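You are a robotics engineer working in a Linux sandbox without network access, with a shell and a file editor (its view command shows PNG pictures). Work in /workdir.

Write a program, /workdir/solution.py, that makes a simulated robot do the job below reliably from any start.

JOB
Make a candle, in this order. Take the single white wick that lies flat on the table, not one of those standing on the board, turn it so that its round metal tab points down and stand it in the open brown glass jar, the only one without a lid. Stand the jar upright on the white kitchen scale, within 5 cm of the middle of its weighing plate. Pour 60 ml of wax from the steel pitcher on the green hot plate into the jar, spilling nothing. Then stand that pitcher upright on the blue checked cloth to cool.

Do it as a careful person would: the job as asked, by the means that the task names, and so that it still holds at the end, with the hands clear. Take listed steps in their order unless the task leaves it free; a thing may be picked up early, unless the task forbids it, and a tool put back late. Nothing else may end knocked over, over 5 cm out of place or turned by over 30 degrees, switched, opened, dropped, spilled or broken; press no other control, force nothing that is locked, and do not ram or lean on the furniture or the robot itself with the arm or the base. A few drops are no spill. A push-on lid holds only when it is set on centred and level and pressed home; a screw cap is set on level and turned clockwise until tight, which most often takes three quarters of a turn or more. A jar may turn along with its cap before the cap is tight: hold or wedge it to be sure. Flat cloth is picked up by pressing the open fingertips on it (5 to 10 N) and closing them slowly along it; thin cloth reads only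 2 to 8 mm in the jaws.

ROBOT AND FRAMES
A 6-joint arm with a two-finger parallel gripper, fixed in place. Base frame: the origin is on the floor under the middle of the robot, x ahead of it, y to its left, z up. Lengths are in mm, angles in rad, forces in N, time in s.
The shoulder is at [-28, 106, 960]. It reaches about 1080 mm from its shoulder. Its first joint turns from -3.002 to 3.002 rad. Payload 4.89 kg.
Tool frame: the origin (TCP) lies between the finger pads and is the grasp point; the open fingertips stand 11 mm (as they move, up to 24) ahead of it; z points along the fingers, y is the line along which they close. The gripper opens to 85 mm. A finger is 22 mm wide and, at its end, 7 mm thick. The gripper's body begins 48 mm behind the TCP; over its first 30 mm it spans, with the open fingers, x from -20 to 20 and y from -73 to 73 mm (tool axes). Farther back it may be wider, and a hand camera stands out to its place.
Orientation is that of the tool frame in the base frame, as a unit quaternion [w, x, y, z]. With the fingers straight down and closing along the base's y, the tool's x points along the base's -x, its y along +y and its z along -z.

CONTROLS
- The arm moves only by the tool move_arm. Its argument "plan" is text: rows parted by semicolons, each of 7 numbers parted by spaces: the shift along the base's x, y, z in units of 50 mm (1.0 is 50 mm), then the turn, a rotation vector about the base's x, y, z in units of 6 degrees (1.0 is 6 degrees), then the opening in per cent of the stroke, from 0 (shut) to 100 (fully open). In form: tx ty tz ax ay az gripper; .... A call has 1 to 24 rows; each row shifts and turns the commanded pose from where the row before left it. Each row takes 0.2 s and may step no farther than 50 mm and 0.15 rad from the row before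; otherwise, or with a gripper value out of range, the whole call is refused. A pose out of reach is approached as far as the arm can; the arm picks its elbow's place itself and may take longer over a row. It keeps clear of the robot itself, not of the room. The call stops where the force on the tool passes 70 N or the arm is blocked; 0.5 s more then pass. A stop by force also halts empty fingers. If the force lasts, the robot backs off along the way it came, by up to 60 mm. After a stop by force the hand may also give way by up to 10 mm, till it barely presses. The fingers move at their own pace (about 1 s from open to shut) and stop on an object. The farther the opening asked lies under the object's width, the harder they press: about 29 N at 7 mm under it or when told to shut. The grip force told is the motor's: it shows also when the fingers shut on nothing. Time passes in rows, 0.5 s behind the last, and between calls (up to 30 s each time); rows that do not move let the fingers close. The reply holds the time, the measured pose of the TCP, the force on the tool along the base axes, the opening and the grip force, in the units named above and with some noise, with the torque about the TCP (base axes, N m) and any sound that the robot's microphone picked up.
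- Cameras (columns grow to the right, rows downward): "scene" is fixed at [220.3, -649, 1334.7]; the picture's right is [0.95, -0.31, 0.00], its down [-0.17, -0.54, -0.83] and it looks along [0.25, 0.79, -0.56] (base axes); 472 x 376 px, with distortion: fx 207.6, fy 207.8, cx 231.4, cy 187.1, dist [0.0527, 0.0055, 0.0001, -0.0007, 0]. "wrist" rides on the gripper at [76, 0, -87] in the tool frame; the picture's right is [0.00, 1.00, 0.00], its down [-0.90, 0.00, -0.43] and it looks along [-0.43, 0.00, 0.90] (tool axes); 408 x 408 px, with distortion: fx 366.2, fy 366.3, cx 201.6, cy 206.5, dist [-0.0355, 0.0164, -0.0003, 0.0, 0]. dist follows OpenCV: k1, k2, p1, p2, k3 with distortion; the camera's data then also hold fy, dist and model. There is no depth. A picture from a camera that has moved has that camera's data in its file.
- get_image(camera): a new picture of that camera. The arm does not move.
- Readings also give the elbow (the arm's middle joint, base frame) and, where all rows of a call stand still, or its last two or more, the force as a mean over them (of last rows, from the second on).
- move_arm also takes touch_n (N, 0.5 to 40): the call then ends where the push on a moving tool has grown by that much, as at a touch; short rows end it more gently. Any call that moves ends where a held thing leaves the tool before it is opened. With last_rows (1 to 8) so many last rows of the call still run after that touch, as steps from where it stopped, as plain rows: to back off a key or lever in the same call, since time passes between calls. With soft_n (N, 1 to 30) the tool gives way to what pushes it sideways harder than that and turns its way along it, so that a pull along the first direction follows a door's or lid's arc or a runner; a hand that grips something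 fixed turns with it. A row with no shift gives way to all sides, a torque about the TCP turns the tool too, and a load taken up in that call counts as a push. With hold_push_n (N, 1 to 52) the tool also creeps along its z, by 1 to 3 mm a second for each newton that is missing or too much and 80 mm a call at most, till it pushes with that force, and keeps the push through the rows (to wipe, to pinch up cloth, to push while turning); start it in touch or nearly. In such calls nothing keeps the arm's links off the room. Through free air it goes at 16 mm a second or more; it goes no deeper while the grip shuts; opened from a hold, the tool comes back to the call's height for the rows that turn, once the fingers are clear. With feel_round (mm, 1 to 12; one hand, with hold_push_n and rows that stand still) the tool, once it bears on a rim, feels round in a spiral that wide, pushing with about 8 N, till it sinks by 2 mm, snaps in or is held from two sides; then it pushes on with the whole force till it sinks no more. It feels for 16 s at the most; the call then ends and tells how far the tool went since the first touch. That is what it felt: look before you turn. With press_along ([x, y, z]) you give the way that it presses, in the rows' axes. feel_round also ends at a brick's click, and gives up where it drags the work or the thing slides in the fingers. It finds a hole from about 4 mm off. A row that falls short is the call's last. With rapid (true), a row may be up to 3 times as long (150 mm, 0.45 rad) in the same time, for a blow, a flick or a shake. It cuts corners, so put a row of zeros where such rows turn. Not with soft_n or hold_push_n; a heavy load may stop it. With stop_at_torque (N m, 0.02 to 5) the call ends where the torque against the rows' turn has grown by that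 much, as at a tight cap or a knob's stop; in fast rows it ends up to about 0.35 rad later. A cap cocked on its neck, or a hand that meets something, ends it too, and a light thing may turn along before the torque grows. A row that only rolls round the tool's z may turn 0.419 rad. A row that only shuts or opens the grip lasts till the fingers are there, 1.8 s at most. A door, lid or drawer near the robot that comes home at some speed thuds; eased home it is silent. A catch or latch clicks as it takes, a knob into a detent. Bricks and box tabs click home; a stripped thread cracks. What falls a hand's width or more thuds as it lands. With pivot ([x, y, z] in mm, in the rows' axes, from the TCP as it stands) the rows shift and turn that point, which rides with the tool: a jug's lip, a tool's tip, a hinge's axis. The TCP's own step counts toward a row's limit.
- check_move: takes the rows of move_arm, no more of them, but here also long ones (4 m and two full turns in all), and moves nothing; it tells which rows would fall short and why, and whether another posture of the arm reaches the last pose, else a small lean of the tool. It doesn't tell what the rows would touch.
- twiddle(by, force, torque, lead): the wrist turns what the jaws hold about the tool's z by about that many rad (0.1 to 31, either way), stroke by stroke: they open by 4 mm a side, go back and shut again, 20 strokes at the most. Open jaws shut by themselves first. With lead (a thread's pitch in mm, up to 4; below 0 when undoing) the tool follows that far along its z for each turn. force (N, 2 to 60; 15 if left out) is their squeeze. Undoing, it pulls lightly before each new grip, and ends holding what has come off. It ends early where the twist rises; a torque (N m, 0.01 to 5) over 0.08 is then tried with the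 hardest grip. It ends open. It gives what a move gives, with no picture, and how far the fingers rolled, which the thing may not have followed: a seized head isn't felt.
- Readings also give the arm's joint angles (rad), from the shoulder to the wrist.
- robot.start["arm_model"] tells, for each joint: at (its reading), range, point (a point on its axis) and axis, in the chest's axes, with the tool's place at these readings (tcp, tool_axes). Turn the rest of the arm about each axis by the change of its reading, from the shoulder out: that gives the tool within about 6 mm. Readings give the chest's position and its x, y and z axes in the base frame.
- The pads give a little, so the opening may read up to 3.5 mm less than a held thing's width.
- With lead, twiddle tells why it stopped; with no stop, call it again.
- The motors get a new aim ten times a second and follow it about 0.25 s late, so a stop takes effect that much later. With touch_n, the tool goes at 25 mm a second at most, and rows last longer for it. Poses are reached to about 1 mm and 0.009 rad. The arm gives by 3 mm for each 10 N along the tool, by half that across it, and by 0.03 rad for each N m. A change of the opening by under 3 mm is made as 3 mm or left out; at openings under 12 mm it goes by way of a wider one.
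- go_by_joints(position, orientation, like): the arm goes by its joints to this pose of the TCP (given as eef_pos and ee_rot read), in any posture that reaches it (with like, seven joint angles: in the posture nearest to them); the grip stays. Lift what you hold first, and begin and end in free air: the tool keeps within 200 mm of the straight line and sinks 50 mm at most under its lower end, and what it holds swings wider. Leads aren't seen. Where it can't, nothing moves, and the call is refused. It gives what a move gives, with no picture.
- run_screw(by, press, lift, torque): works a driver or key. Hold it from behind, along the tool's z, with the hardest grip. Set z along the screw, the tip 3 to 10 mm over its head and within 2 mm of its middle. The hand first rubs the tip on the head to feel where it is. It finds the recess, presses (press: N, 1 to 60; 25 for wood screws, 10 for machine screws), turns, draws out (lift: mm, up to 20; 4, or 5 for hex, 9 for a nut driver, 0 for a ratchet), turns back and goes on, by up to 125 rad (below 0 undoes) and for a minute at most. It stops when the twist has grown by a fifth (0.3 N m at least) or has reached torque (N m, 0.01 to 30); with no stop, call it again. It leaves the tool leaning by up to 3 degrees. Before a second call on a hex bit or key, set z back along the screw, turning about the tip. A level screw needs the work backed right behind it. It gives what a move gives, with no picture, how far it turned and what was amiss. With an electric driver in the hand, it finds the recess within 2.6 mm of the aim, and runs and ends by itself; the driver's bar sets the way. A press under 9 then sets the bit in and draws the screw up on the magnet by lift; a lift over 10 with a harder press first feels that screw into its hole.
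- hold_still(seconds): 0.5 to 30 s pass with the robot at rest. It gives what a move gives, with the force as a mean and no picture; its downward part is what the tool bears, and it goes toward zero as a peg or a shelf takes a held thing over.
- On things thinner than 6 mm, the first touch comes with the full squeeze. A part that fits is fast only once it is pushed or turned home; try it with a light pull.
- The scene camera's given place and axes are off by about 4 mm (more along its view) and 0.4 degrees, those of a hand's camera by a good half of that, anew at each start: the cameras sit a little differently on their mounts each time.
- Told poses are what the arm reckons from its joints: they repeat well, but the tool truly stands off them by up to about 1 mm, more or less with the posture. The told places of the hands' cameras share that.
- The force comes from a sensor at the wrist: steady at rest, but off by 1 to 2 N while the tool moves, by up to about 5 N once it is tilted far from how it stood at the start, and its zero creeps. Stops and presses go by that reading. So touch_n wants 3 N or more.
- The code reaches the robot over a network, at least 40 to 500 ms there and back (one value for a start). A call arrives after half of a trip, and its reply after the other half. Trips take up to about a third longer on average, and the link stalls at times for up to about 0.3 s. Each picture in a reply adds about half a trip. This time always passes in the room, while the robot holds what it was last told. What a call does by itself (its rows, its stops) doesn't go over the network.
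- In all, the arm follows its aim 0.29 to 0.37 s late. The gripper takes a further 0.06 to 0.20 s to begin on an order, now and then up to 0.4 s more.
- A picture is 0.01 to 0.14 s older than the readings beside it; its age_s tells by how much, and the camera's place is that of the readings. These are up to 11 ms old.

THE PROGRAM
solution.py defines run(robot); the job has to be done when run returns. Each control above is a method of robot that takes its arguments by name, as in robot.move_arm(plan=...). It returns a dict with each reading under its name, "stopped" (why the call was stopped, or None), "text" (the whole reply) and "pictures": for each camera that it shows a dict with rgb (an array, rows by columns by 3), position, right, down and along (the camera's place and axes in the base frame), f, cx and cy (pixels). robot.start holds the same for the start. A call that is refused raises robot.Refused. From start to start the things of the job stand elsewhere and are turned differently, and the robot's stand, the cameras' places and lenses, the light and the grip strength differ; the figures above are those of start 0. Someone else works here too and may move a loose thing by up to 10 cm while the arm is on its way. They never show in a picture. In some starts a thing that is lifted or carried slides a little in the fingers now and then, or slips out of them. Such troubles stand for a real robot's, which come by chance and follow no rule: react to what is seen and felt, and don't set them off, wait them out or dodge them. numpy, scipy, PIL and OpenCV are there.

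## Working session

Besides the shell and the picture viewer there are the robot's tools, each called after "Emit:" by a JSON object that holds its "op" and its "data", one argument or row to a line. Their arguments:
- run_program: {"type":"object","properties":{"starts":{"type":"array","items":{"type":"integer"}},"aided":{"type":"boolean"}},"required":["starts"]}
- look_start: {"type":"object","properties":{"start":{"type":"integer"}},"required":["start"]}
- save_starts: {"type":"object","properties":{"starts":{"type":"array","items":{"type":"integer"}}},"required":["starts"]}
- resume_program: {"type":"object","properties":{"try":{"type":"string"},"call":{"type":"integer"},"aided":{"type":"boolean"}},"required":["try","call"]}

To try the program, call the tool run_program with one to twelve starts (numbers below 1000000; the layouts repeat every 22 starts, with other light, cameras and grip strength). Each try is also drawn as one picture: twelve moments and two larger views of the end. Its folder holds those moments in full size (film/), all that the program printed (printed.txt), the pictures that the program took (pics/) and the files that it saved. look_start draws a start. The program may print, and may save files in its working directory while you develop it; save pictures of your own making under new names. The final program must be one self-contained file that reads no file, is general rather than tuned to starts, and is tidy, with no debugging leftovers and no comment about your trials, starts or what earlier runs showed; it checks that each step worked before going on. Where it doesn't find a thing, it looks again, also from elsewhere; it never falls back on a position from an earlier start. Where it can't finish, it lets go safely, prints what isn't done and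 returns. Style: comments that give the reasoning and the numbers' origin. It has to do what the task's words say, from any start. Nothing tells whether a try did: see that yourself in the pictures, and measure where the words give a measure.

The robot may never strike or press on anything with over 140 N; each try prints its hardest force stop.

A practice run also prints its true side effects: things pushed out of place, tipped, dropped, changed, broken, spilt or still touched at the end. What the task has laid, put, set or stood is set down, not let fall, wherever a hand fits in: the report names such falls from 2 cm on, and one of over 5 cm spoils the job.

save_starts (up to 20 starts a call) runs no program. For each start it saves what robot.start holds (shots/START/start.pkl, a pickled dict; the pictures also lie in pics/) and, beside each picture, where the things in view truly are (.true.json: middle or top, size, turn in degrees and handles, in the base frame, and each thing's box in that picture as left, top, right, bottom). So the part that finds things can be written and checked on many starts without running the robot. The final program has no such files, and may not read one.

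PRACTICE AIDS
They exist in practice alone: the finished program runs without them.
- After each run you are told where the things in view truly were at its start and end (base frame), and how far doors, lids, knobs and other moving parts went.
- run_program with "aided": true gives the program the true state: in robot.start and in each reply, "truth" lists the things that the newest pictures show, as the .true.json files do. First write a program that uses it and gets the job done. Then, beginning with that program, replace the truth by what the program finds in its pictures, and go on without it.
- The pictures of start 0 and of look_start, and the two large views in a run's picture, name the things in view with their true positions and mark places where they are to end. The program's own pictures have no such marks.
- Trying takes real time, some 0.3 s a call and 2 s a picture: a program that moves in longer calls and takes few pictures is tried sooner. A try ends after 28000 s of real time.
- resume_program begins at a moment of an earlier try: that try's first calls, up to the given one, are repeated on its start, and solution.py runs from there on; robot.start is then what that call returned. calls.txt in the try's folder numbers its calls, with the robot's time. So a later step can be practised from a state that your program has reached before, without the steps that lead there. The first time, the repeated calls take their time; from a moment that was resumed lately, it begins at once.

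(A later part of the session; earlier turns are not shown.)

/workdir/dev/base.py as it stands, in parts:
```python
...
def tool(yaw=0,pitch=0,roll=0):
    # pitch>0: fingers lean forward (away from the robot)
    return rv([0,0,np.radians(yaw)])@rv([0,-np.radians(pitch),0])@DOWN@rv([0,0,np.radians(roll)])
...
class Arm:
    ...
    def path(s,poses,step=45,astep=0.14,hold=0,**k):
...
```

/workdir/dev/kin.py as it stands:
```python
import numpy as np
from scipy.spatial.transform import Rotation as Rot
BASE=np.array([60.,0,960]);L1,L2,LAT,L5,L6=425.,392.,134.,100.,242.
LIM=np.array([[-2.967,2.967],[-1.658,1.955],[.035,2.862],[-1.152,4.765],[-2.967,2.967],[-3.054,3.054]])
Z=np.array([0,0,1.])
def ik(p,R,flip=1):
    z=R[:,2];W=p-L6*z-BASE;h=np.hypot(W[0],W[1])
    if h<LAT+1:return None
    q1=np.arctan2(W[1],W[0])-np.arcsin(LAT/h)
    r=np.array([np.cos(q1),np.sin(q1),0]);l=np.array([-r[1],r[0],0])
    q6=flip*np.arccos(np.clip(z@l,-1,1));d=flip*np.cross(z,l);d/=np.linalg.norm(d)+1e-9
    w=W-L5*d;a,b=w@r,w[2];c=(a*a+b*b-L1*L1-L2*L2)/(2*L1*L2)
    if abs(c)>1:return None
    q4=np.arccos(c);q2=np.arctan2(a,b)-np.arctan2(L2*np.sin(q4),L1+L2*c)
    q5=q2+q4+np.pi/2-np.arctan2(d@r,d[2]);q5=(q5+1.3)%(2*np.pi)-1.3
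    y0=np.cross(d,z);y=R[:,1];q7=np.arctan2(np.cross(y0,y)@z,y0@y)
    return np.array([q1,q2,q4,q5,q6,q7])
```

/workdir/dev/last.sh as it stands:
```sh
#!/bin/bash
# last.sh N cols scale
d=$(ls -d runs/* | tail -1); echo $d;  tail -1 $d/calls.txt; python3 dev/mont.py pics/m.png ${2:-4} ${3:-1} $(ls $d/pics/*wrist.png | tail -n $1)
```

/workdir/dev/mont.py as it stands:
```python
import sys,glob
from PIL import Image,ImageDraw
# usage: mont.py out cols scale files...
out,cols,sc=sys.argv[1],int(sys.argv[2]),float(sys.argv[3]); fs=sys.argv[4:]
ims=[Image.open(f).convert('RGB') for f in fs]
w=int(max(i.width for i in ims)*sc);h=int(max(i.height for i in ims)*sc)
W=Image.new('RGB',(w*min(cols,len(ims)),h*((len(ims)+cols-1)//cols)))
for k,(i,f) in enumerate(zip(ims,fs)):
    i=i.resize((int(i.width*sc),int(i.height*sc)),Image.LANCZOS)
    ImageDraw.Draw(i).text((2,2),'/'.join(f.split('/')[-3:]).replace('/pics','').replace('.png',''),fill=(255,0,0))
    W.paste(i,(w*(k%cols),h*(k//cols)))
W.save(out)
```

View /workdir/pics/m.png

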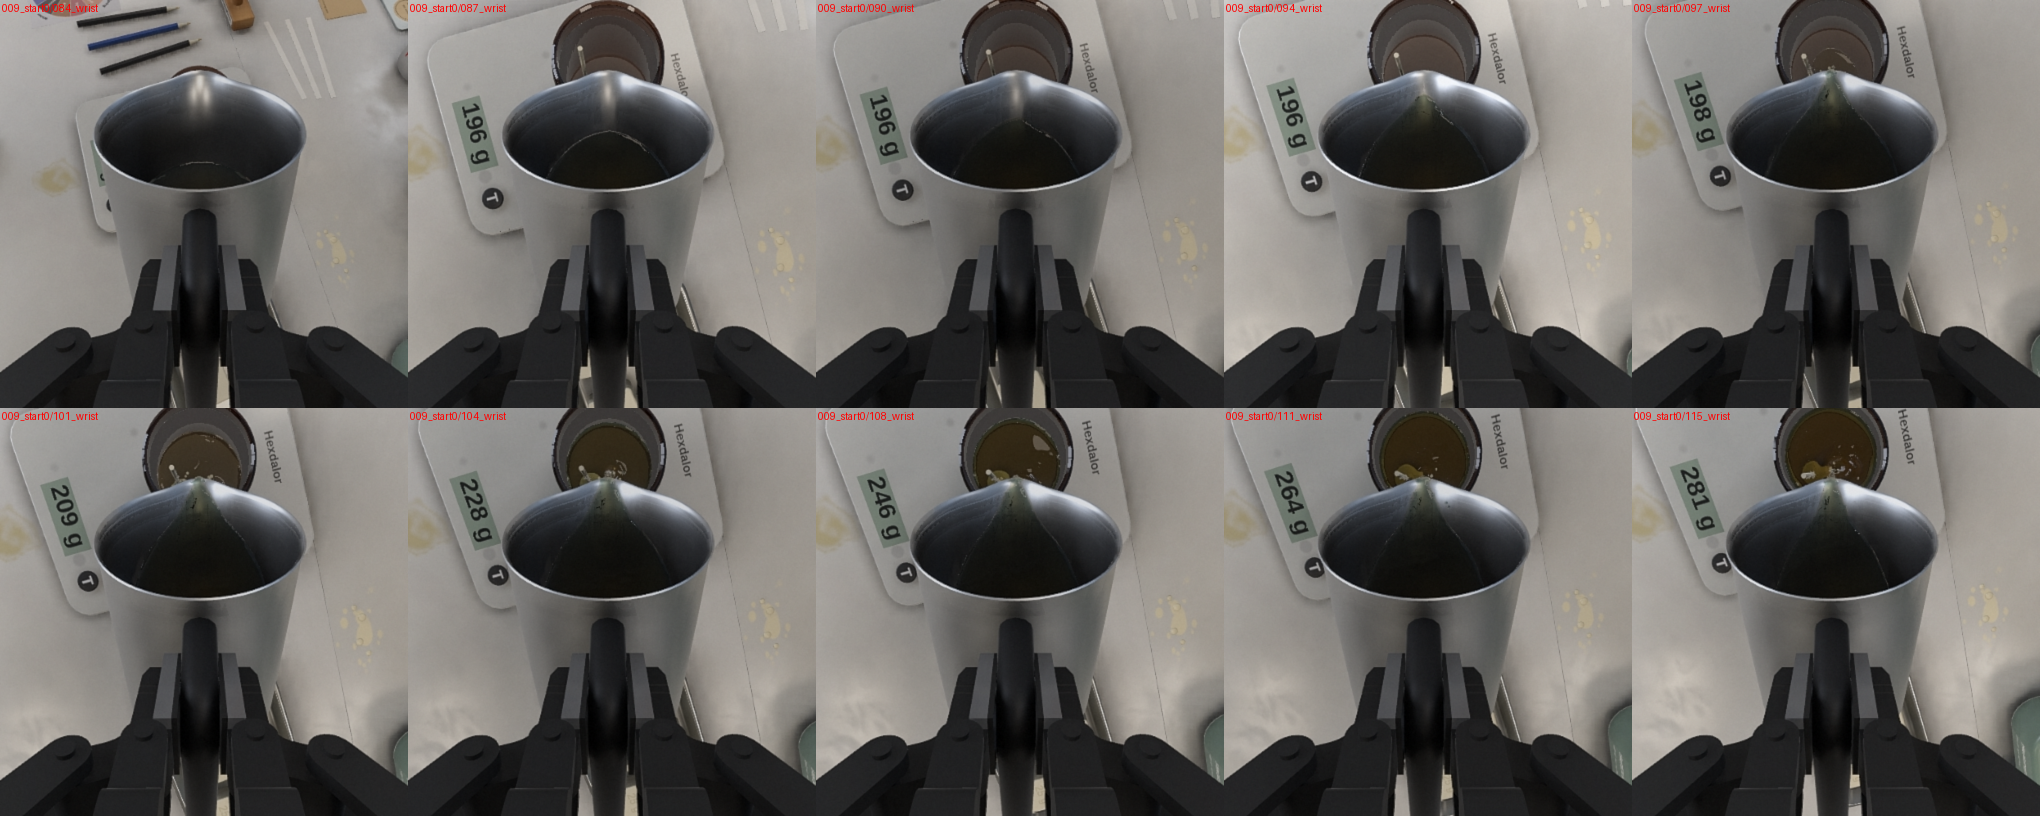

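```bash
cd /workdir; cat > dev/turnplan.py <<'E'
import sys,json;sys.path.insert(0,'dev')
from base import *
from kin import *
def hand_points(w):
    g=np.sqrt(57.5**2-(w/2-5.7)**2)-44;h=w/2;P=[]
    def bar(a,b,xs):
        for t in np.linspace(0,1,8):
            y,z=np.array(a)+(np.array(b)-a)*t
            for x in np.linspace(-xs,xs,5):
                P.append((x,y,z));P.append((x,-y,z))
    bar((h,11+g),(h,-26+g),11);bar((h+7.5,11+g),(h+7.5,-8+g),11)
    bar((h+13,-8+g),(h+20,-30+g),13);bar((h+20,-30+g),(h+32,-38+g),8)
    bar((h+1,-28+g),(h+15,-32+g),20);bar((h+15,-32+g),(25,-70),20);bar((h+1,-28+g),(5,-70),20);bar((h+32,-38+g),(68,-75),8)
    for a in np.linspace(0,6.28,16):
        for z in(-65,-90,-120):P.append((38*np.cos(a),38*np.sin(a),z))
    for x in(50,76,102):
        for y in(-25,0,25):
            for z in(-70,-110):P.append((x,y,z))
    return np.array(P)
HP=hand_points(34)
HC=np.array([(-x,0,101) for x in np.arange(45,72,3)]+[(-72-15*np.sin(a),0,86+15*np.cos(a)) for a in np.linspace(0,np.pi/2,8)]+[(-87,0,z) for z in np.arange(83,20,-3)])
def clear(p,R):
    Q=np.concatenate([p-R[:,2]*b+HP@R.T for b in(0,8,16,28,45)])
    dr=np.hypot(Q[:,0],Q[:,1])-45.5;dz=Q[:,2]-115
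    d1=np.hypot(np.maximum(dr,0),np.maximum(dz,0))+np.minimum(np.maximum(dr,dz),0)
    d2=np.linalg.norm(Q[:,None]-HC,axis=2).min()-6.5
    return d1.min(),d2
def grasp(fam,delta,pitch,s,depth):
    z=tool(delta,pitch)[:,2]
    t=np.array([1.,0,0]) if fam=='T' else np.array([0,0,1.])
    y=np.cross(z,t);y/=np.linalg.norm(y)
    if y@tool(delta,pitch)[:,1]<0:y=-y
    R=np.array([np.cross(y,z),y,z]).T
    c=np.array([-s,0,101.]) if fam=='T' else np.array([-87,0,s])
    return c-z*depth,R
if __name__=='__main__':
  for fam in 'TV':
    for pitch in(35,45,55,65):
        out=[]
        for delta in range(0,181,15):
            best=(-99,)
            for s in (range(60,78,2) if fam=='T' else (55,65,75)):
                for depth in(8,13):
                    c=clear(*grasp(fam,delta,pitch,s,depth))
                    best=max(best,(round(min(c),1),s,depth))
            out.append('%d:%.0f(%d,%d)'%(delta,*best))
        print(fam,pitch,' '.join(out))
  for pitch in(35,45,55,65,72):
    out=[]
    for h in range(-75,76,15):
        x=1250
        while (q:=ik(np.array([x,20,925.]),tool(h,pitch))) is None or q[2]<.2:x-=2
        out.append('%d:%d'%(h,x))
    print('reach',pitch,' '.join(out))
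E
python3 dev/turnplan.py
```

```text
T 35 0:10(76,13) 15:10(68,13) 30:10(68,13) 45:9(68,13) 60:8(66,13) 75:7(66,13) 90:8(64,13) 105:6(66,13) 120:5(70,13) 135:5(76,13) 150:2(76,8) 165:2(76,13) 180:1(76,13)
T 45 0:10(76,13) 15:10(68,13) 30:9(68,13) 45:8(68,13) 60:7(66,13) 75:6(66,13) 90:6(64,13) 105:4(66,13) 120:3(70,13) 135:1(76,13) 150:-2(76,13) 165:-6(76,13) 180:-5(72,13)
T 55 0:10(76,13) 15:9(68,13) 30:7(66,13) 45:7(66,13) 60:7(66,13) 75:6(64,13) 90:6(64,13) 105:3(64,13) 120:1(70,13) 135:-2(76,13) 150:-9(74,13) 165:-10(72,13) 180:-9(74,13)
T 65 0:10(76,13) 15:7(66,13) 30:5(66,13) 45:5(66,13) 60:5(66,13) 75:5(64,13) 90:6(64,13) 105:2(64,13) 120:-1(70,13) 135:-6(76,13) 150:-13(76,13) 165:-17(76,13) 180:-16(66,13)
V 35 0:10(75,13) 15:10(65,13) 30:10(55,13) 45:8(55,13) 60:6(55,13) 75:3(55,13) 90:-4(75,13) 105:-10(75,13) 120:-14(75,13) 135:-11(75,13) 150:-11(75,8) 165:-16(75,13) 180:-16(75,13)
V 45 0:10(75,13) 15:10(65,13) 30:10(65,13) 45:10(65,13) 60:10(55,13) 75:9(55,13) 90:-2(75,13) 105:-10(75,13) 120:-17(75,8) 135:-15(75,13) 150:-17(75,13) 165:-17(75,13) 180:-20(75,13)
V 55 0:10(75,13) 15:10(65,13) 30:10(65,13) 45:10(65,13) 60:10(65,13) 75:10(55,13) 90:1(75,13) 105:-10(75,13) 120:-20(75,13) 135:-20(75,8) 150:-24(75,13) 165:-33(75,13) 180:-33(75,13)
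V 65 0:10(75,13) 15:10(75,13) 30:10(65,13) 45:10(65,13) 60:10(65,13) 75:10(65,13) 90:4(75,13) 105:-10(75,13) 120:-23(75,13) 135:-26(75,13) 150:-30(75,13) 165:-38(75,8) 180:-41(75,8)
reach 35 -75:990 -60:1024 -45:1052 -30:1076 -15:1090 0:1096 15:1092 30:1080 45:1060 60:1032 75:994
reach 45 -75:996 -60:1036 -45:1070 -30:1096 -15:1114 0:1122 15:1118 30:1104 45:1082 60:1048 75:1002
reach 55 -75:1002 -60:1044 -45:1078 -30:1108 -15:1128 0:1138 15:1134 30:1120 45:1096 60:1060 75:1008
reach 65 -75:1002 -60:1040 -45:1076 -30:1110 -15:1134 0:1144 15:1140 30:1122 45:1098 60:1068 75:1012
reach 72 -75:1000 -60:1030 -45:1068 -30:1104 -15:1130 0:1142 15:1136 30:1116 45:1090 60:1066 75:1010
```

```bash
cd /workdir; cat > dev/p1_geom.py <<'E'
import cv2
import numpy as np
from scipy.optimize import least_squares
from scipy.spatial.transform import Rotation

UP = np.array([0.0, 0.0, 1.0])

# ---------------------------------------------------------------------------------------------
# Geometry.  Lengths are in mm; angles are in degrees, except for the arm's joints.
# ---------------------------------------------------------------------------------------------


class Trouble(Exception):
    """A step could not be done; the text says what is wrong."""


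def unit(v):
    return v / (np.linalg.norm(v, axis=-1, keepdims=True) + 1e-12)


def wrap(angle):
    return (angle + 180.0) % 360.0 - 180.0


def way(heading):
    """Level unit vector that points along a heading."""
    return np.array([np.cos(np.radians(heading)), np.sin(np.radians(heading)), 0.0])


def heading_of(v):
    return float(np.degrees(np.arctan2(v[1], v[0])))


def level(p, z):
    """The point above or below p at height z."""
    return np.array([p[0], p[1], z], float)


def apart(a, b):
    """Distance on the table's plane."""
    return float(np.hypot(a[0] - b[0], a[1] - b[1]))


def spin(vector):
    return Rotation.from_rotvec(vector, degrees=True).as_matrix()


def turn_between(rot_a, rot_b):
    return Rotation.from_matrix(rot_b @ rot_a.T).as_rotvec(degrees=True)


def attitude(heading, lean, camera_on_top=False):
    """Tool orientation whose fingers lean from straight down towards a heading.

    The jaws close level, across the heading.  The camera rides on the lower side of the
    leaning hand, or on the upper one.
    """
    down = np.diag([1.0, -1.0, -1.0] if camera_on_top else [-1.0, 1.0, -1.0])
    return spin([0, 0, heading]) @ spin([0, -lean, 0]) @ down


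class Kinematics:
    """Closed-form model of the arm, elbow up, with the lengths that the robot tells."""

    def __init__(self, start):
        model = start["arm_model"]
        moving = [0, 1, 3, 4, 5, 6]                      # the third listed joint is fixed
        point, axis = np.array(model["point"])[moving], np.array(model["axis"])[moving]
        self.limits = np.array(model["range"])[moving]
        self.base = point[0] + start["chest position"]
        self.upper_arm = np.linalg.norm(np.cross(point[2] - point[1], axis[1]))
        self.forearm = np.linalg.norm(np.cross(point[3] - point[2], axis[1]))
        self.offset = (point[4] - point[0]) @ axis[1]
        self.wrist = (point[4] - point[5]) @ axis[4]
        self.tool = (np.array(model["tcp"]) - point[4]) @ axis[5]

    def pose(self, q):
        out = way(np.degrees(q[0]))
        side = np.cross(UP, out)
        upper, fore, link = (np.sin(a) * out + np.cos(a) * UP
                             for a in (q[1], q[1] + q[2], q[1] + q[2] - q[3] + np.pi / 2))
        z = np.cross(side, link) * np.sin(q[4]) + side * np.cos(q[4])
        y = np.cross(link, z) * np.cos(q[5]) + link * np.sin(q[5])
        p = (self.base + self.upper_arm * upper + self.forearm * fore + self.offset * side
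             + self.wrist * link + self.tool * z)
        return p, np.column_stack([np.cross(y, z), y, z])

    def joints(self, p, rot):
        """Joint angles for a pose, or None when it lies out of reach."""
        z, y = rot[:, 2], rot[:, 1]
        centre = p - self.tool * z - self.base
        radius = np.hypot(centre[0], centre[1])
        if radius <= self.offset:
            return None
        turret = np.arctan2(centre[1], centre[0]) - np.arcsin(self.offset / radius)
        out = way(np.degrees(turret))
        side = np.cross(UP, out)
        link = unit(np.cross(z, side))
        a, b = (centre - self.wrist * link) @ out, (centre - self.wrist * link)[2]
        bend = ((a * a + b * b - self.upper_arm ** 2 - self.forearm ** 2)
                / (2 * self.upper_arm * self.forearm))
        if abs(bend) > 1:
            return None
        elbow = np.arccos(bend)
        shoulder = np.arctan2(a, b) - np.arctan2(self.forearm * np.sin(elbow),
                                                 self.upper_arm + self.forearm * bend)
        nod = shoulder + elbow + np.pi / 2 - np.arctan2(link @ out, link[2])
        middle = self.limits[3].mean()
        nod = (nod - middle + np.pi) % (2 * np.pi) - np.pi + middle
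        return np.array([turret, shoulder, elbow, nod, np.arccos(np.clip(z @ side, -1, 1)),
                         np.arctan2(link @ y, np.cross(link, z) @ y)])

    def slack(self, poses):
        """Least room (rad) to a joint's end or a singular posture; negative if not doable."""
        least = np.inf
        for p, rot in poses:
            q = self.joints(p, rot)
            if q is None:
                return -1.0
            room = np.minimum(q - self.limits[:, 0], self.limits[:, 1] - q)
            # Near a stretched elbow or a straight wrist, small steps need large joint turns.
            least = min(least, room.min(), q[2] - 0.15, q[4] - 0.25, np.pi - 0.25 - q[4])
        return least


# ---------------------------------------------------------------------------------------------
# The hand
# ---------------------------------------------------------------------------------------------

CAMERA_AT = np.array([76.0, 0.0, -87.0])      # wrist camera in the tool frame, as specified
CAMERA_LEAN = 25.5                            # it looks this much towards the fingers
STROKE = 85.0                                 # widest opening
TIP = 24.0                                    # how far nearly shut fingertips pass the TCP
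PAD = 11.0                                    # half a finger's width
ROW_TIME = 0.2
MAX_ROWS = 24


class Hand:
    """Moves the tool along poses, and keeps the latest readings."""

    def __init__(self, robot):
        self.robot = robot
        self.model = Kinematics(robot.start)
        self.reading = robot.start
        self.opening = min(self.width, STROKE)
        self.p, self.rot = self.measured()                # the commanded pose

    @property
    def width(self):
        return self.reading["width"]

    def measured(self):
        w, x, y, z = self.reading["ee_rot"]
        return np.array(self.reading["eef_pos"], float), Rotation.from_quat([x, y, z, w]).as_matrix()

    def _send(self, rows, **options):
        percent = min(100.0, 100.0 * self.opening / STROKE)
        plan = "; ".join(" ".join(f"{v:.5f}" for v in (*(shift / 50), *(turn / 6), percent))
                         for shift, turn in rows)
        self.reading = self.robot.move_arm(plan=plan, **options)

    def follow(self, poses, speed=200.0, turn_speed=40.0, touch=None):
        """Go through poses (mm/s, degrees/s).  With touch (N), tell if something was met."""
        rows, ends = [], []
        p, rot = self.p, self.rot
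        for next_p, next_rot in poses:
            shift, turn = next_p - p, turn_between(rot, next_rot)
            count = max(1, int(np.ceil(max(np.linalg.norm(shift) / speed,
                                           np.linalg.norm(turn) / turn_speed) / ROW_TIME - 1e-6)))
            rows += [(shift / count, turn / count)] * count
            ends += [(p + shift * k / count, spin(turn * k / count) @ rot)
                     for k in range(1, count + 1)]
            p, rot = next_p, next_rot
        for first in range(0, len(rows), MAX_ROWS):
            batch = rows[first:first + MAX_ROWS]
            self._send(batch, **({"touch_n": touch} if touch else {}))
            self.p, self.rot = ends[first + len(batch) - 1]
            stopped = self.reading["stopped"]
            p, rot = self.measured()
            # The arm trails by 1 to 3 mm under load; more means that a row fell short.
            short = (np.linalg.norm(p - self.p) > 6
                     or np.linalg.norm(turn_between(rot, self.rot)) > 3)
            if stopped or short:
                self.p, self.rot = p, rot
                if touch and stopped and "force" in stopped:
                    return True
                raise Halted(stopped or "a pose was out of reach")
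        return False

    def move(self, p, rot=None, **options):
        return self.follow([(np.asarray(p, float), self.rot if rot is None else rot)], **options)

    def shift(self, by, **options):
        return self.move(self.p + by, **options)

    def swing(self, p, rot):
        """Free move with evenly turning joints, which can't run a joint into its end."""
        q_from, q_to = self.model.joints(self.p, self.rot), self.model.joints(p, rot)
        if q_from is None or q_to is None:
            raise Halted("a pose was out of reach")
        path = [self.model.pose(q) for q in np.linspace(q_from, q_to, 13)]
        pace = max(max(np.linalg.norm(b[0] - a[0]) / 42, np.linalg.norm(turn_between(a[1], b[1])) / 7.5)
                   for a, b in zip(path, path[1:]))       # just under a row's 50 mm and 0.15 rad
        floor = min(self.p[2], p[2])
        path = [self.model.pose(q) for q in np.linspace(q_from, q_to, int(12 * pace) + 2)[1:]]
        self.follow([(level(at, max(at[2], floor)), r) for at, r in path], speed=240, turn_speed=42)

    def travel(self, p, rot, clearance):
        """Rise to a clear height, swing across and come down on a pose."""
        if self.p[2] < clearance - 1:
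            self.move(level(self.p, clearance))
        self.swing(level(p, max(p[2], clearance)), rot)
        if p[2] < clearance:
            self.move(p)

    def set_opening(self, opening):
        self.opening = opening
        self._send([(np.zeros(3), np.zeros(3))] * 2)

    def wait(self, seconds):
        self.reading = self.robot.hold_still(seconds=seconds)

    def view(self):
        return View(self.robot.get_image(camera="wrist")["pictures"]["wrist"])


class Halted(Trouble):
    """The arm stopped before the end of a move."""
E
cat > dev/dbg.py <<'E'
_follow=Hand.follow
def _f(s,*a,**k):
    try: return _follow(s,*a,**k)
    finally:
        p,R=s.measured();l=s.reading
        print('  t',l['time'],np.round(s.p,1),'err',np.round(p-s.p,1),round(float(np.linalg.norm(turn_between(R,s.rot))),1),'q',np.round(np.delete(l['joint angles'],2),2),'F',l['force'],'w',l['width'],(l['stopped'] or '')[:120])
Hand.follow=_f
def truth(r,n):
    for t in r.get('truth',[]):
        if t['name']==n and (n!='pouring pitcher' or t['foot_top_z'][1]>860): return t
E
cat dev/p1_geom.py dev/dbg.py > solution.py; cat >> solution.py <<'E'
def run(robot):
    h=Hand(robot)
    print({k:v for k,v in vars(h.model).items() if k!='limits'})
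    C=np.array(truth(robot.start,'cleaning cloth')['centre'])
    plate=C+[320,347,73]
    def see():
        t=truth(robot.get_image(camera='wrist'),'pouring pitcher'); print('PITCHER',t['centre'],t['yaw'],t['tilt'],'w',h.width)
        return level(np.array(t['centre'])+23.5*way(t['yaw']),814),t['yaw']
    def look():
        R=attitude(0,5); h.travel(plate+[-130,0,370]-R@CAMERA_AT,R,1000); return see()
    def pinch(B,H,side,lean=48):
        R=attitude(H,lean)
        corner=B+way(H+90*side)*43.5+[0,0,115-17]
        return corner-R@[PAD,0,TIP],R
    for k in range(4):
        B,yaw=look()
        need=wrap(32-yaw)
        if abs(need)<8: break
        goal=plate+[-15,0,0]
        best=None
        for H0 in range(-60,61,5):
            for side in(1,-1):
                rel=abs(wrap(H0+90*side-yaw))
                if not 50<rel<135: continue
                for fr in (1,.85,.7,.55,.4):
                    sl=h.model.slack([pinch(B+[0,0,40],H0,side),pinch(goal+[0,0,40],H0+need*fr,side)])
                    if sl>0.1 and abs(H0+need*fr)<=60:
                        c=(fr,sl,H0,side)
                        if best is None or c>best: best=c
        print('plan',need,best); fr,sl,H0,side=best
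        p,R=pinch(B,H0,side)
        h.opening=32
        h.travel(p+[0,0,40],R,1000); see()
        h.move(p,speed=40); h.set_opening(0); see()
        h.shift([0,0,5],speed=15); see()
        h.follow([pinch(B+(goal-B)*t+[0,0,5],H0+need*fr*t,side) for t in np.linspace(0,1,int(abs(need*fr)/4)+4)[1:]]); see()
        h.shift([0,0,-5],speed=15); h.set_opening(32); see()
        h.shift([0,0,40],speed=60)
    R=attitude(yaw,72,True); G=B-81*way(yaw)+[0,0,95]
    h.opening=50
    h.travel(G-R[:,2]*70,R,1000); see()
    h.move(G,speed=50); h.set_opening(0); h.shift([0,0,25],speed=20); see()
    def carry(B,yaw): return B-81*way(yaw)+[0,0,95],attitude(yaw,72,True)
    B0=B+[0,0,25]; B1=level(C,839)+[60,300,0]; B2=level(C,839)
    h.follow([carry(B0+(B1-B0)*t,yaw) for t in np.linspace(0,1,16)[1:]]+[carry(B1+(B2-B1)*t,yaw+(10-yaw)*t) for t in np.linspace(0,1,16)[1:]]); see()
    h.shift([0,0,-85],speed=50); h.shift([0,0,-25],speed=10,touch=4); see()
    h.set_opening(50); h.shift(-h.rot[:,2]*60,speed=50); see()
    h.shift([0,0,150])
E
```

```text
(no output)
```

Emit:
{"op": "run_program", "data": {
  "starts": [6,11],
  "aided": true
}}

```text
start 6: the program crashed; ended at 0 s after 0 calls; force stops 0; side effects: none; picture: runs/010_start6/film.png
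truly, at the start (base frame, mm): waxed wick middle [545.0, 6.0, 745.0], turned -90.0 degrees; candle jar middle [454.0, 241.0, 783.0], turned 135.0 degrees; kitchen scale pan top [828.0, 390.0, 758.0], turned -90.0 degrees; pouring pitcher middle [1051.0, -18.0, 871.0], turned 161.0 degrees; cleaning cloth middle [750.0, -337.0, 741.0], its own corners [[615.0, -215.0, 741.0], [629.0, -471.0, 741.0], [884.0, -460.0, 741.0], [873.0, -201.0, 742.0]], 100% lying open; jar lid middle [550.0, 450.0, 747.0], turned -90.0 degrees
truly, at the end (base frame, mm): waxed wick middle [545.0, 6.0, 745.0], turned -90.0 degrees; candle jar middle [454.0, 241.0, 783.0], turned 135.0 degrees; kitchen scale pan top [828.0, 390.0, 758.0], turned -90.0 degrees; pouring pitcher middle [1051.0, -18.0, 871.0], turned 161.0 degrees; cleaning cloth middle [750.0, -337.0, 741.0], its own corners [[615.0, -215.0, 741.0], [629.0, -471.0, 741.0], [884.0, -460.0, 741.0], [873.0, -201.0, 742.0]], 100% lying open; jar lid middle [550.0, 450.0, 747.0], turned -90.0 degrees
{'base': array([ 60.1,   0. , 959.8]), 'upper_arm': np.float64(424.9772944969507), 'forearm': np.float64(391.9167053374878), 'offset': np.float64(133.96984999999998), 'wrist': np.float64(100.05318999999999), 'tool': np.float64(242.03501999999997)}
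Traceback (most recent call last):
  File "solution.py", line 255, in run
    B,yaw=look()
          ~~~~^^
  File "solution.py", line 249, in look
    R=attitude(0,5); h.travel(plate+[-130,0,370]-R@CAMERA_AT,R,1000); return see()
                     ~~~~~~~~^^^^^^^^^^^^^^^^^^^^^^^^^^^^^^^^^^^^^^^
  File "solution.py", line 213, in travel
    self.swing(level(p, max(p[2], clearance)), rot)
    ~~~~~~~~~~^^^^^^^^^^^^^^^^^^^^^^^^^^^^^^^^^^^^^
  File "solution.py", line 201, in swing
    raise Halted("a pose was out of reach")
<run_path>.Halted: a pose was out of reach

start 11: the program crashed; ended at 0 s after 0 calls; force stops 0; side effects: none; picture: runs/010_start11/film.png
truly, at the start (base frame, mm): waxed wick middle [495.0, 106.0, 745.0], turned -90.0 degrees; candle jar middle [434.0, 240.0, 783.0], turned 116.0 degrees; kitchen scale pan top [778.0, 490.0, 758.0], turned -90.0 degrees; pouring pitcher middle [1040.0, 90.0, 871.0], turned -139.0 degrees; cleaning cloth middle [700.0, -237.0, 741.0], its own corners [[565.0, -115.0, 741.0], [579.0, -371.0, 741.0], [834.0, -360.0, 741.0], [823.0, -101.0, 742.0]], 100% lying open; kitchen scale tare button middle [674.0, 435.0, 759.0], slid to -0.0 (shut 0.0, open 2.0)
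truly, at the end (base frame, mm): waxed wick middle [495.0, 106.0, 745.0], turned -90.0 degrees; candle jar middle [434.0, 240.0, 783.0], turned 116.0 degrees; kitchen scale pan top [778.0, 490.0, 758.0], turned -90.0 degrees; pouring pitcher middle [1040.0, 90.0, 871.0], turned -139.0 degrees; cleaning cloth middle [700.0, -237.0, 741.0], its own corners [[565.0, -115.0, 741.0], [579.0, -371.0, 741.0], [834.0, -360.0, 741.0], [823.0, -101.0, 742.0]], 100% lying open; kitchen scale tare button middle [674.0, 435.0, 759.0], slid to -0.0 (shut 0.0, open 2.0)
truly, parts that move: kitchen scale tare button slides from 0 (shut) to 2 (open) mm: -0 at the start, -0 to -0 on the way, -0 at the end
{'base': array([ 60.1,   0. , 959.9]), 'upper_arm': np.float64(424.9905363858316), 'forearm': np.float64(392.0619714970521), 'offset': np.float64(134.04117999999997), 'wrist': np.float64(99.98515), 'tool': np.float64(242.11306000000002)}
Traceback (most recent call last):
  File "solution.py", line 255, in run
    B,yaw=look()
          ~~~~^^
  File "solution.py", line 249, in look
    R=attitude(0,5); h.travel(plate+[-130,0,370]-R@CAMERA_AT,R,1000); return see()
                     ~~~~~~~~^^^^^^^^^^^^^^^^^^^^^^^^^^^^^^^^^^^^^^^
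  File "solution.py", line 213, in travel
    self.swing(level(p, max(p[2], clearance)), rot)
    ~~~~~~~~~~^^^^^^^^^^^^^^^^^^^^^^^^^^^^^^^^^^^^^
  File "solution.py", line 201, in swing
    raise Halted("a pose was out of reach")
<run_path>.Halted: a pose was out of reach
```

```bash
cd /workdir; python3 - <<'E'
s=open('solution.py').read()
s=s.replace("R=attitude(0,5); h.travel(plate+[-130,0,370]-R@CAMERA_AT,R,1000); return see()","R=attitude(18,40,True); h.travel(plate+[0,0,115+250]-way(18)*50-R@CAMERA_AT,R,1000); return see()")
s=s.replace("    print({k:v for k,v in vars(h.model).items() if k!='limits'})\n","")
open('solution.py','w').write(s)
E
```

```text
(no output)
```

Emit:
{"op": "run_program", "data": {
  "starts": [6],
  "aided": true
}}

```text
start 6: the program crashed; ended at 81 s after 51 calls; force stops 0; side effects: pitcher is still touched; picture: runs/011_start6/film.png
truly, at the start (base frame, mm): waxed wick middle [545.0, 6.0, 745.0], turned -90.0 degrees; candle jar middle [454.0, 241.0, 783.0], turned 135.0 degrees; kitchen scale pan top [828.0, 390.0, 758.0], turned -90.0 degrees; pouring pitcher middle [1051.0, -18.0, 871.0], turned 161.0 degrees; cleaning cloth middle [750.0, -337.0, 741.0], its own corners [[615.0, -215.0, 741.0], [629.0, -471.0, 741.0], [884.0, -460.0, 741.0], [873.0, -201.0, 742.0]], 100% lying open; jar lid middle [550.0, 450.0, 747.0], turned -90.0 degrees
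truly, at the end (base frame, mm): waxed wick middle [545.0, 6.0, 745.0], turned -90.0 degrees; candle jar middle [454.0, 241.0, 783.0], turned 135.0 degrees; kitchen scale pan top [828.0, 390.0, 758.0], turned -90.0 degrees; pouring pitcher middle [725.0, -341.0, 799.0], turned 10.0 degrees; cleaning cloth middle [750.0, -337.0, 741.0], its own corners [[615.0, -215.0, 741.0], [629.0, -471.0, 741.0], [884.0, -460.0, 741.0], [873.0, -201.0, 742.0]], 100% lying open; teaspoon middle [710.0, -120.0, 747.0], turned -80.0 degrees; petal bowl middle [820.0, -110.0, 768.0], turned -90.0 degrees; spray bottle middle [1030.0, -420.0, 875.0], turned 110.0 degrees; spray bottle trigger middle [1043.0, -454.0, 965.0], turned to -0.0 degrees (shut 0.0, open 20.0); soy wax block middle [778.0, 72.0, 751.0], turned -84.0 degrees
truly, parts that move: heat dial turns from 0 (shut) to 150 (open) degrees: 0 at the start, 0 to 0 on the way, 0 at the end; spray bottle trigger turns from 0 (shut) to 20 (open) degrees: -0 at the start, -0 to -0 on the way, -0 at the end
-0.5, -3.1] w 6.0 
PITCHER [1032.0, -1.0, 877.0] 30.0 1 w 6.0
  t 50.0 [1049.9   54.5  936.2] err [-0.   0.5  0.6] 0.4 q [-0.07  1.06  0.88  2.78  1.6   0.04] F [2.0, -0.3, -1.3] w 6.0 
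PITCHER [1033.0, -1.0, 871.0] 30.0 0 w 32.0
  t 53.2 [1049.9   54.5  976.2] err [-0.3  0.5  0.2] 0.3 q [-0.07  1.02  0.85  2.71  1.6   0.04] F [1.9, -0.7, 0.3] w 32.0 
  t 54.0 [1049.9   54.5 1000. ] err [-0.   0.3 -0.4] 0.4 q [-0.07  1.    0.83  2.67  1.6   0.04] F [1.4, -0.6, 0.2] w 32.0 
  t 59.3 [1020.3   -6.2 1063.5] err [-0.3  0.7  0.6] 0.2 q [-0.23  0.89  0.77  2.29  1.23  2.71] F [1.3, -0.8, 0.5] w 32.0 
PITCHER [1033.0, -1.0, 871.0] 30.0 0 w 32.0
  t 61.0 [ 925.5  -63.  1000. ] err [-0.5  0.7  0.3] 0.5 q [-0.46  0.86  1.4   3.31  0.67  2.71] F [2.9, -0.9, 1.5] w 49.9 
  t 62.1 [925.5 -63.  930.6] err [-0.7  1.   0.5] 0.1 q [-0.46  0.97  1.4   3.41  0.66  2.71] F [2.2, -0.7, 1.8] w 49.9 
PITCHER [1033.0, -1.0, 871.0] 30.0 0 w 49.9
  t 64.2 [983.2 -29.7 909. ] err [-1.   1.2  0.7] 0.2 q [-0.38  1.1   1.17  3.36  0.73  2.77] F [2.1, -0.8, 1.0] w 49.9 
  t 68.2 [983.2 -29.7 934. ] err [-0.5  0.9 -0.6] 0.2 q [-0.38  1.07  1.18  3.34  0.73  2.77] F [2.1, -1.1, -2.6] w 12.7 
PITCHER [1032.0, 0.0, 895.0] 30.0 0 w 12.7
  t 76.0 [ 670.2 -351.1  934. ] err [0.2 0.8 0.2] 0.2 q [-1.04  0.71  1.94  3.47  0.47  2.45] F [2.4, -0.3, -2.6] w 12.7 
PITCHER [726.0, -340.0, 895.0] 10.0 1 w 12.7
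  t 78.5 [ 670.2 -351.1  849. ] err [-0.2  1.6  0.1] 0.3 q [-1.04  0.91  1.9   3.63  0.47  2.45] F [2.8, -0.5, -2.7] w 12.7 
  t 80.9 [ 669.7 -350.5  837.6] err [0. 0. 0.] 0.0 q [-1.04  0.94  1.89  3.67  0.46  2.46] F [2.5, -0.1, -1.1] w 12.7 stopped in row 9: the force on the tool changed by as much as was asked; the commanded pose now lies on the row's line, 
Traceback (most recent call last):
  File "solution.py", line 284, in run
    h.shift([0,0,-85],speed=50); h.shift([0,0,-25],speed=10,touch=4); see()
                                                                      ~~~^^
  File "solution.py", line 245, in see
    t=truth(robot.get_image(camera='wrist'),'pouring pitcher'); print('PITCHER',t['centre'],t['yaw'],t['tilt'],'w',h.width)
                                                                                ~^^^^^^^^^^
TypeError: 'NoneType' object is not subscriptable
```

```bash
cd /workdir; dev/last.sh 18 6 0.75;  d=$(ls -d runs/* | tail -1); grep -E "^(PIT|plan)" $d/printed.txt | cut -c1-130
```

```text
runs/011_start6
51 80.9 s get_image
PITCHER [1051.0, -18.0, 871.0] 161.0 0 w 85.3
plan -129.0 (0.55, np.float64(0.6075506478070585), 25, -1)
PITCHER [1051.0, -18.0, 871.0] 161.0 0 w 31.7
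PITCHER [1049.0, -18.0, 872.0] 165.0 1 w 6.5
PITCHER [1049.0, -18.0, 875.0] 165.0 1 w 6.5
PITCHER [1054.0, -11.0, 876.0] 94.0 1 w 6.0
PITCHER [1054.0, -12.0, 871.0] 94.0 0 w 32.0
PITCHER [1054.0, -12.0, 871.0] 94.0 0 w 32.0
plan -62.0 (1, np.float64(0.5356778603218533), 55, 1)
PITCHER [1054.0, -12.0, 871.0] 94.0 0 w 32.0
PITCHER [1051.0, -13.0, 872.0] 91.0 0 w 6.0
PITCHER [1052.0, -13.0, 876.0] 91.0 1 w 6.0
PITCHER [1032.0, -1.0, 877.0] 30.0 1 w 6.0
PITCHER [1033.0, -1.0, 871.0] 30.0 0 w 32.0
PITCHER [1033.0, -1.0, 871.0] 30.0 0 w 32.0
PITCHER [1033.0, -1.0, 871.0] 30.0 0 w 49.9
PITCHER [1032.0, 0.0, 895.0] 30.0 0 w 12.7
PITCHER [726.0, -340.0, 895.0] 10.0 1 w 12.7
```

View /workdir/pics/m.png

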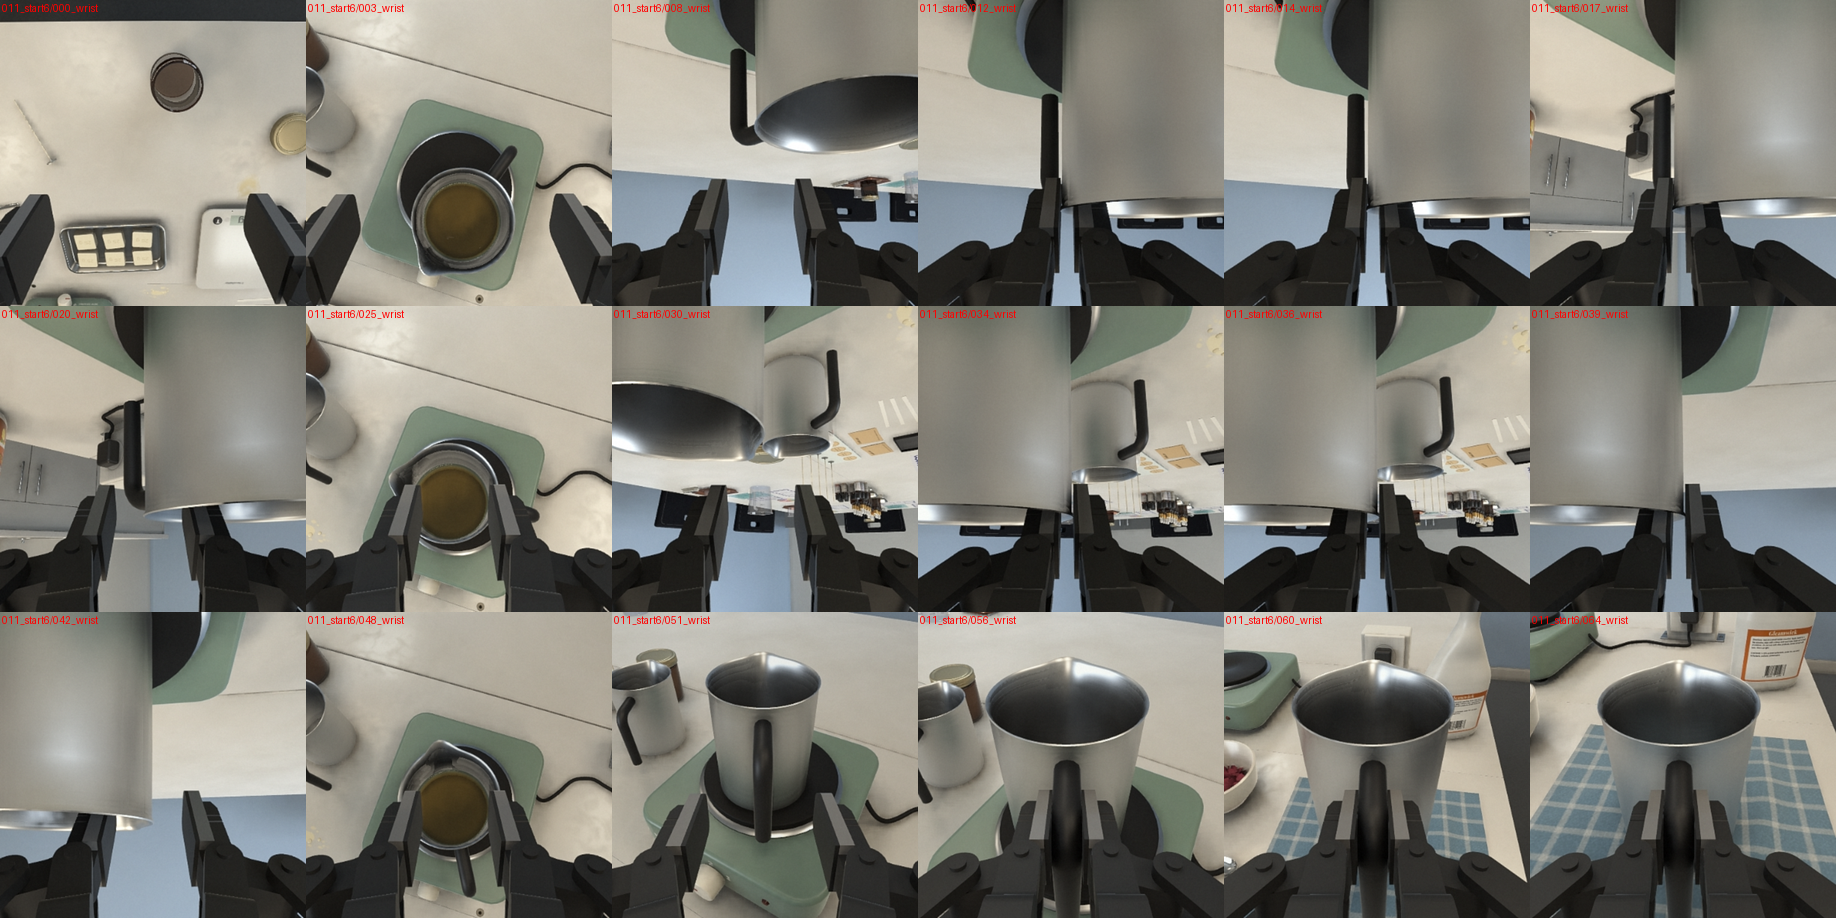

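```bash
cd /workdir; cat > dev/p2_view.py <<'E'


# ---------------------------------------------------------------------------------------------
# Pictures
# ---------------------------------------------------------------------------------------------


class View:
    """A picture of the wrist camera with its lens and place."""

    def __init__(self, picture):
        self.rgb = np.asarray(picture["rgb"], np.float32)
        self.at = np.array(picture["position"], float)
        self.axes = unit(np.array([picture["right"], picture["down"], picture["along"]], float))
        self.focal = np.array([picture["f"], picture.get("fy", picture["f"])])
        self.centre = np.array([picture["cx"], picture["cy"]])
        self.dist = np.array(picture.get("dist", np.zeros(5)), float)

    def project(self, points):
        q = (np.asarray(points, float) - self.at) @ self.axes.T
        x, y = np.moveaxis(np.clip(q[..., :2] / np.maximum(q[..., 2:], 1.0), -2, 2), -1, 0)
        k1, k2, p1, p2, k3 = self.dist
        r = x * x + y * y
        stretch = 1 + r * (k1 + r * (k2 + r * k3))
        return self.centre + self.focal * np.stack(
            [x * stretch + 2 * p1 * x * y + p2 * (r + 2 * x * x),
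             y * stretch + 2 * p2 * x * y + p1 * (r + 2 * y * y)], -1)
E
cat > dev/collect.py <<'E'
import pickle
def run(robot):
    log=[]
    try: job(robot,log)
    finally: pickle.dump(log,open('data.pkl','wb'))
def job(robot,log):
    h=Hand(robot); T={}
    def see(tag):
        r=robot.get_image(camera='wrist')
        for t in r['truth']:
            n=t['name']
            if n=='pouring pitcher' and abs(t['yaw']-30)<1 and t['centre'][1]>200 and t['centre'][0]>950 and t['centre'][2]<800: continue
            T[n]=t
        log.append(dict(tag=tag,pic=r['pictures']['wrist'],truth=dict(T),width=h.width,pose=h.measured(),force=h.reading['force'],time=h.reading['time']))
        print(tag,h.width,*[(n[:6],T[n]['centre'],T[n]['yaw'],T[n]['tilt']) for n in('waxed wick','candle jar','pouring pitcher') if n in T])
        return View(r['pictures']['wrist'])
    def look(tag,target,dist,tilt=0,heading=0,top=False,clear=950):
        R=attitude(heading,tilt+(CAMERA_LEAN if top else -CAMERA_LEAN),top)
        cam=np.array(target,float)+dist*(UP*np.cos(np.radians(tilt))-way(heading)*np.sin(np.radians(tilt)))
        h.travel(cam-R@CAMERA_AT,R,clear); return see(tag)
    c=lambda n:np.array(T[n].get('centre',T[n].get('top')))
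    for i,(x,y,d,tl) in enumerate([(730,-270,560,20),(950,20,560,25),(780,400,540,20),(470,340,470,0),(480,40,470,0)]):
        look('survey%d'%i,[x,y,740],d,tl)
    look('jar_top',level(c('candle jar'),825),260,0,heading_of(c('candle jar')))
    look('wick_top',c('waxed wick'),260)
    u=way(24); R=attitude(24,45,True); h.opening=24
    def wp(): return level(c('waxed wick')-u*42,740)-R@[-PAD,0,TIP]
    h.travel(wp()+[0,0,35],R,900); see('wick_pre')
    h.move(wp()+[0,0,8],speed=60); h.shift([0,0,-16],speed=10,touch=4)
    h.set_opening(0); see('wick_grip')
    h.shift([0,0,60],speed=100); see('wick_held')
    J=c('candle jar')
    H=max(range(-60,150,10),key=lambda H:h.model.slack([(level(J,795)-attitude(H,45)[:,2]*b,attitude(H,45)) for b in(0,100)])-0.002*abs(H-heading_of(J)))
    print('H',H); R=attitude(H,49)
    R0=attitude(H,15)
    h.travel(level(J,1000)-way(H)*60,R0,950); see('jar_wick_far'); J=c('candle jar')
    h.move(level(J,955)-way(H)*25,R); see('jar_wick_above'); J=c('candle jar')
    h.move(level(J,955)-way(H)*25,R)
    h.shift([0,0,-75],speed=60); see('wick_in'); h.shift([0,0,-35],speed=10,touch=3); see('wick_touch')
    h.set_opening(25); h.shift(-R[:,2]*90,speed=75); see('wick_stood')
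    h.opening=85
    look('jar_wick_top',level(c('candle jar'),825),260,20,H)
    look('scale_top',c('kitchen scale pan')-[40,0,0],330,10)
    S=c('kitchen scale pan'); J=c('candle jar'); R=attitude(H,45)
    h.travel(level(J,795)-R[:,2]*100,R,950); see('jar_pre'); J=c('candle jar')
    h.move(level(J,795)-R[:,2]*100); h.move(level(J,795),speed=70); h.set_opening(0); see('jar_grip')
    h.shift([0,0,35],speed=30); see('jar_held')
    h.move(level(S+[-50,0,0],830),attitude(20,45),speed=70,turn_speed=20); see('jar_over')
    h.move(level(S+[5,-8,0],830),speed=50); h.shift([0,0,-28],speed=10,touch=4); see('jar_down')
    h.set_opening(85); h.shift(-h.rot[:,2]*100,speed=75); see('jar_left')
    look('scale_jar',level(S-[30,0,0],758),330,15)
    plate=level(c('hot plate'),814)
    def pit():
        t=T['pouring pitcher']; return level(np.array(t['centre'])+23.5*way(t['yaw']),814),t['yaw']
    def pinch(B,H,side,lean=45):
        R=attitude(H,lean)
        corner=B+way(H+90*side)*43.5+[0,0,115-17]
        return corner-R@[PAD,0,TIP],R
    for k in range(4):
        h.opening=85
        look('pitcher_top',plate+[0,0,115],255,15,18,True,1000); B,yaw=pit()
        need=wrap(32-yaw)
        if abs(need)<8: break
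        goal=plate+[-15,0,0]
        best=None
        for H0 in range(-60,61,5):
            for side in(1,-1):
                rel=abs(wrap(H0+90*side-yaw))
                if not 50<rel<135: continue
                for fr in (1,.85,.7,.55,.4):
                    sl=h.model.slack([pinch(B+[0,0,40],H0,side),pinch(goal+[0,0,40],H0+need*fr,side)])
                    if sl>0.1 and abs(H0+need*fr)<=60:
                        cc=(fr,sl,H0,side)
                        if best is None or cc>best: best=cc
        print('plan',need,best); fr,sl,H0,side=best
        p,R=pinch(B,H0,side)
        h.opening=32
        h.travel(p+[0,0,40],R,1000); see('pinch_pre')
        if apart(pit()[0],B)>4: continue
        h.move(p,speed=40); h.set_opening(0)
        h.shift([0,0,5],speed=15)
        h.follow([pinch(B+(goal-B)*t+[0,0,5],H0+need*fr*t,side) for t in np.linspace(0,1,int(abs(need*fr)/4)+4)[1:]])
        h.shift([0,0,-5],speed=15); h.set_opening(32)
        h.shift([0,0,40],speed=60)
    R=attitude(yaw,72,True); G=B-81*way(yaw)+[0,0,95]
    h.opening=50
    h.travel(G-R[:,2]*70,R,1000); see('handle_pre'); B,yaw=pit(); R=attitude(yaw,72,True); G=B-81*way(yaw)+[0,0,95]
    h.move(G-R[:,2]*70,R)
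    h.move(G,speed=50); h.set_opening(0); see('handle_grip'); h.shift([0,0,25],speed=20); h.wait(1.5); see('handle_held')
    lip=attitude(0,72,True).T@[136,0,20]
    def pose(L,hd,al):
        R=attitude(hd,72-al,True); return (L-R@lip,R)
    L0=h.p+h.rot@lip; J=level(c('candle jar'),843.5); H=75
    def at(al): return pose(J-way(H)*15+UP*np.interp(al,[20,30,35,48],[36,24,20,13]),H,al)
    La=J-way(H)*75+UP*70
    h.follow([pose(L0+(La-L0)*t+UP*60*np.sin(np.pi*t)*t,yaw+(H-yaw)*t,30*t*t) for t in np.linspace(0,1,31)[1:]]); see('pour_near')
    J=level(c('candle jar'),843.5)
    h.follow([at(34)],speed=50)
    X,Y=np.meshgrid(np.linspace(-8,8,17),np.linspace(-24,24,49),indexing='ij')
    def disp(v):
        uv=v.project(np.stack([S[0]-102+X,S[1]+Y,758+0*X],-1)).astype(np.float32)
        d=cv2.remap(cv2.GaussianBlur(v.rgb.mean(2),(0,0),.8),uv[...,0],uv[...,1],cv2.INTER_LINEAR); return d
    al=34; prev=disp(see('pour34')); n=0
    while al<76 and n<5:
        d=(3 if al<50 else 2) if n==0 else 1
        h.follow([at(al+d*t) for t in(.33,.66,1)]); al+=d; h.wait(1)
        cur=disp(see('pour%d'%al))
        m=cv2.matchTemplate(cur,prev[2:-2,3:-3],cv2.TM_CCOEFF_NORMED).max(); prev=cur
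        print('same',m)
        if n or m<0.88: n+=1
    h.follow([at(a) for a in np.linspace(al,34,14)[1:]]); h.wait(1); see('poured')
    h.follow([pose(La,H,30)],speed=60)
    C=c('cleaning cloth'); Lb=level(C,1010)+[-20,150,0]
    h.follow([pose(La+(Lb-La)*t+UP*70*np.sin(np.pi*t),H+(5-H)*t,30-10*t) for t in np.linspace(0,1,31)[1:]]); see('cloth_far')
    Lc=level(C,741+115+40)+way(5)*55
    h.follow([pose(Lb+(level(Lc,1010)-Lb)*t,5,20-20*t) for t in np.linspace(0,1,11)[1:]]+[pose(Lc,5,0)],speed=100); see('cloth_near')
    h.shift([0,0,-28],speed=50); h.shift([0,0,-25],speed=10,touch=4); see('cloth_touch')
    h.set_opening(50); h.shift(-h.rot[:,2]*70,speed=50); see('cloth_left')
    h.opening=85
    look('cloth_top',level(C,740),450,15,0,False,1000)
    look('final',level(S-[30,0,0],758),300,35)
E
cat dev/p1_geom.py dev/p2_view.py dev/collect.py > solution.py
```

```text
(no output)
```

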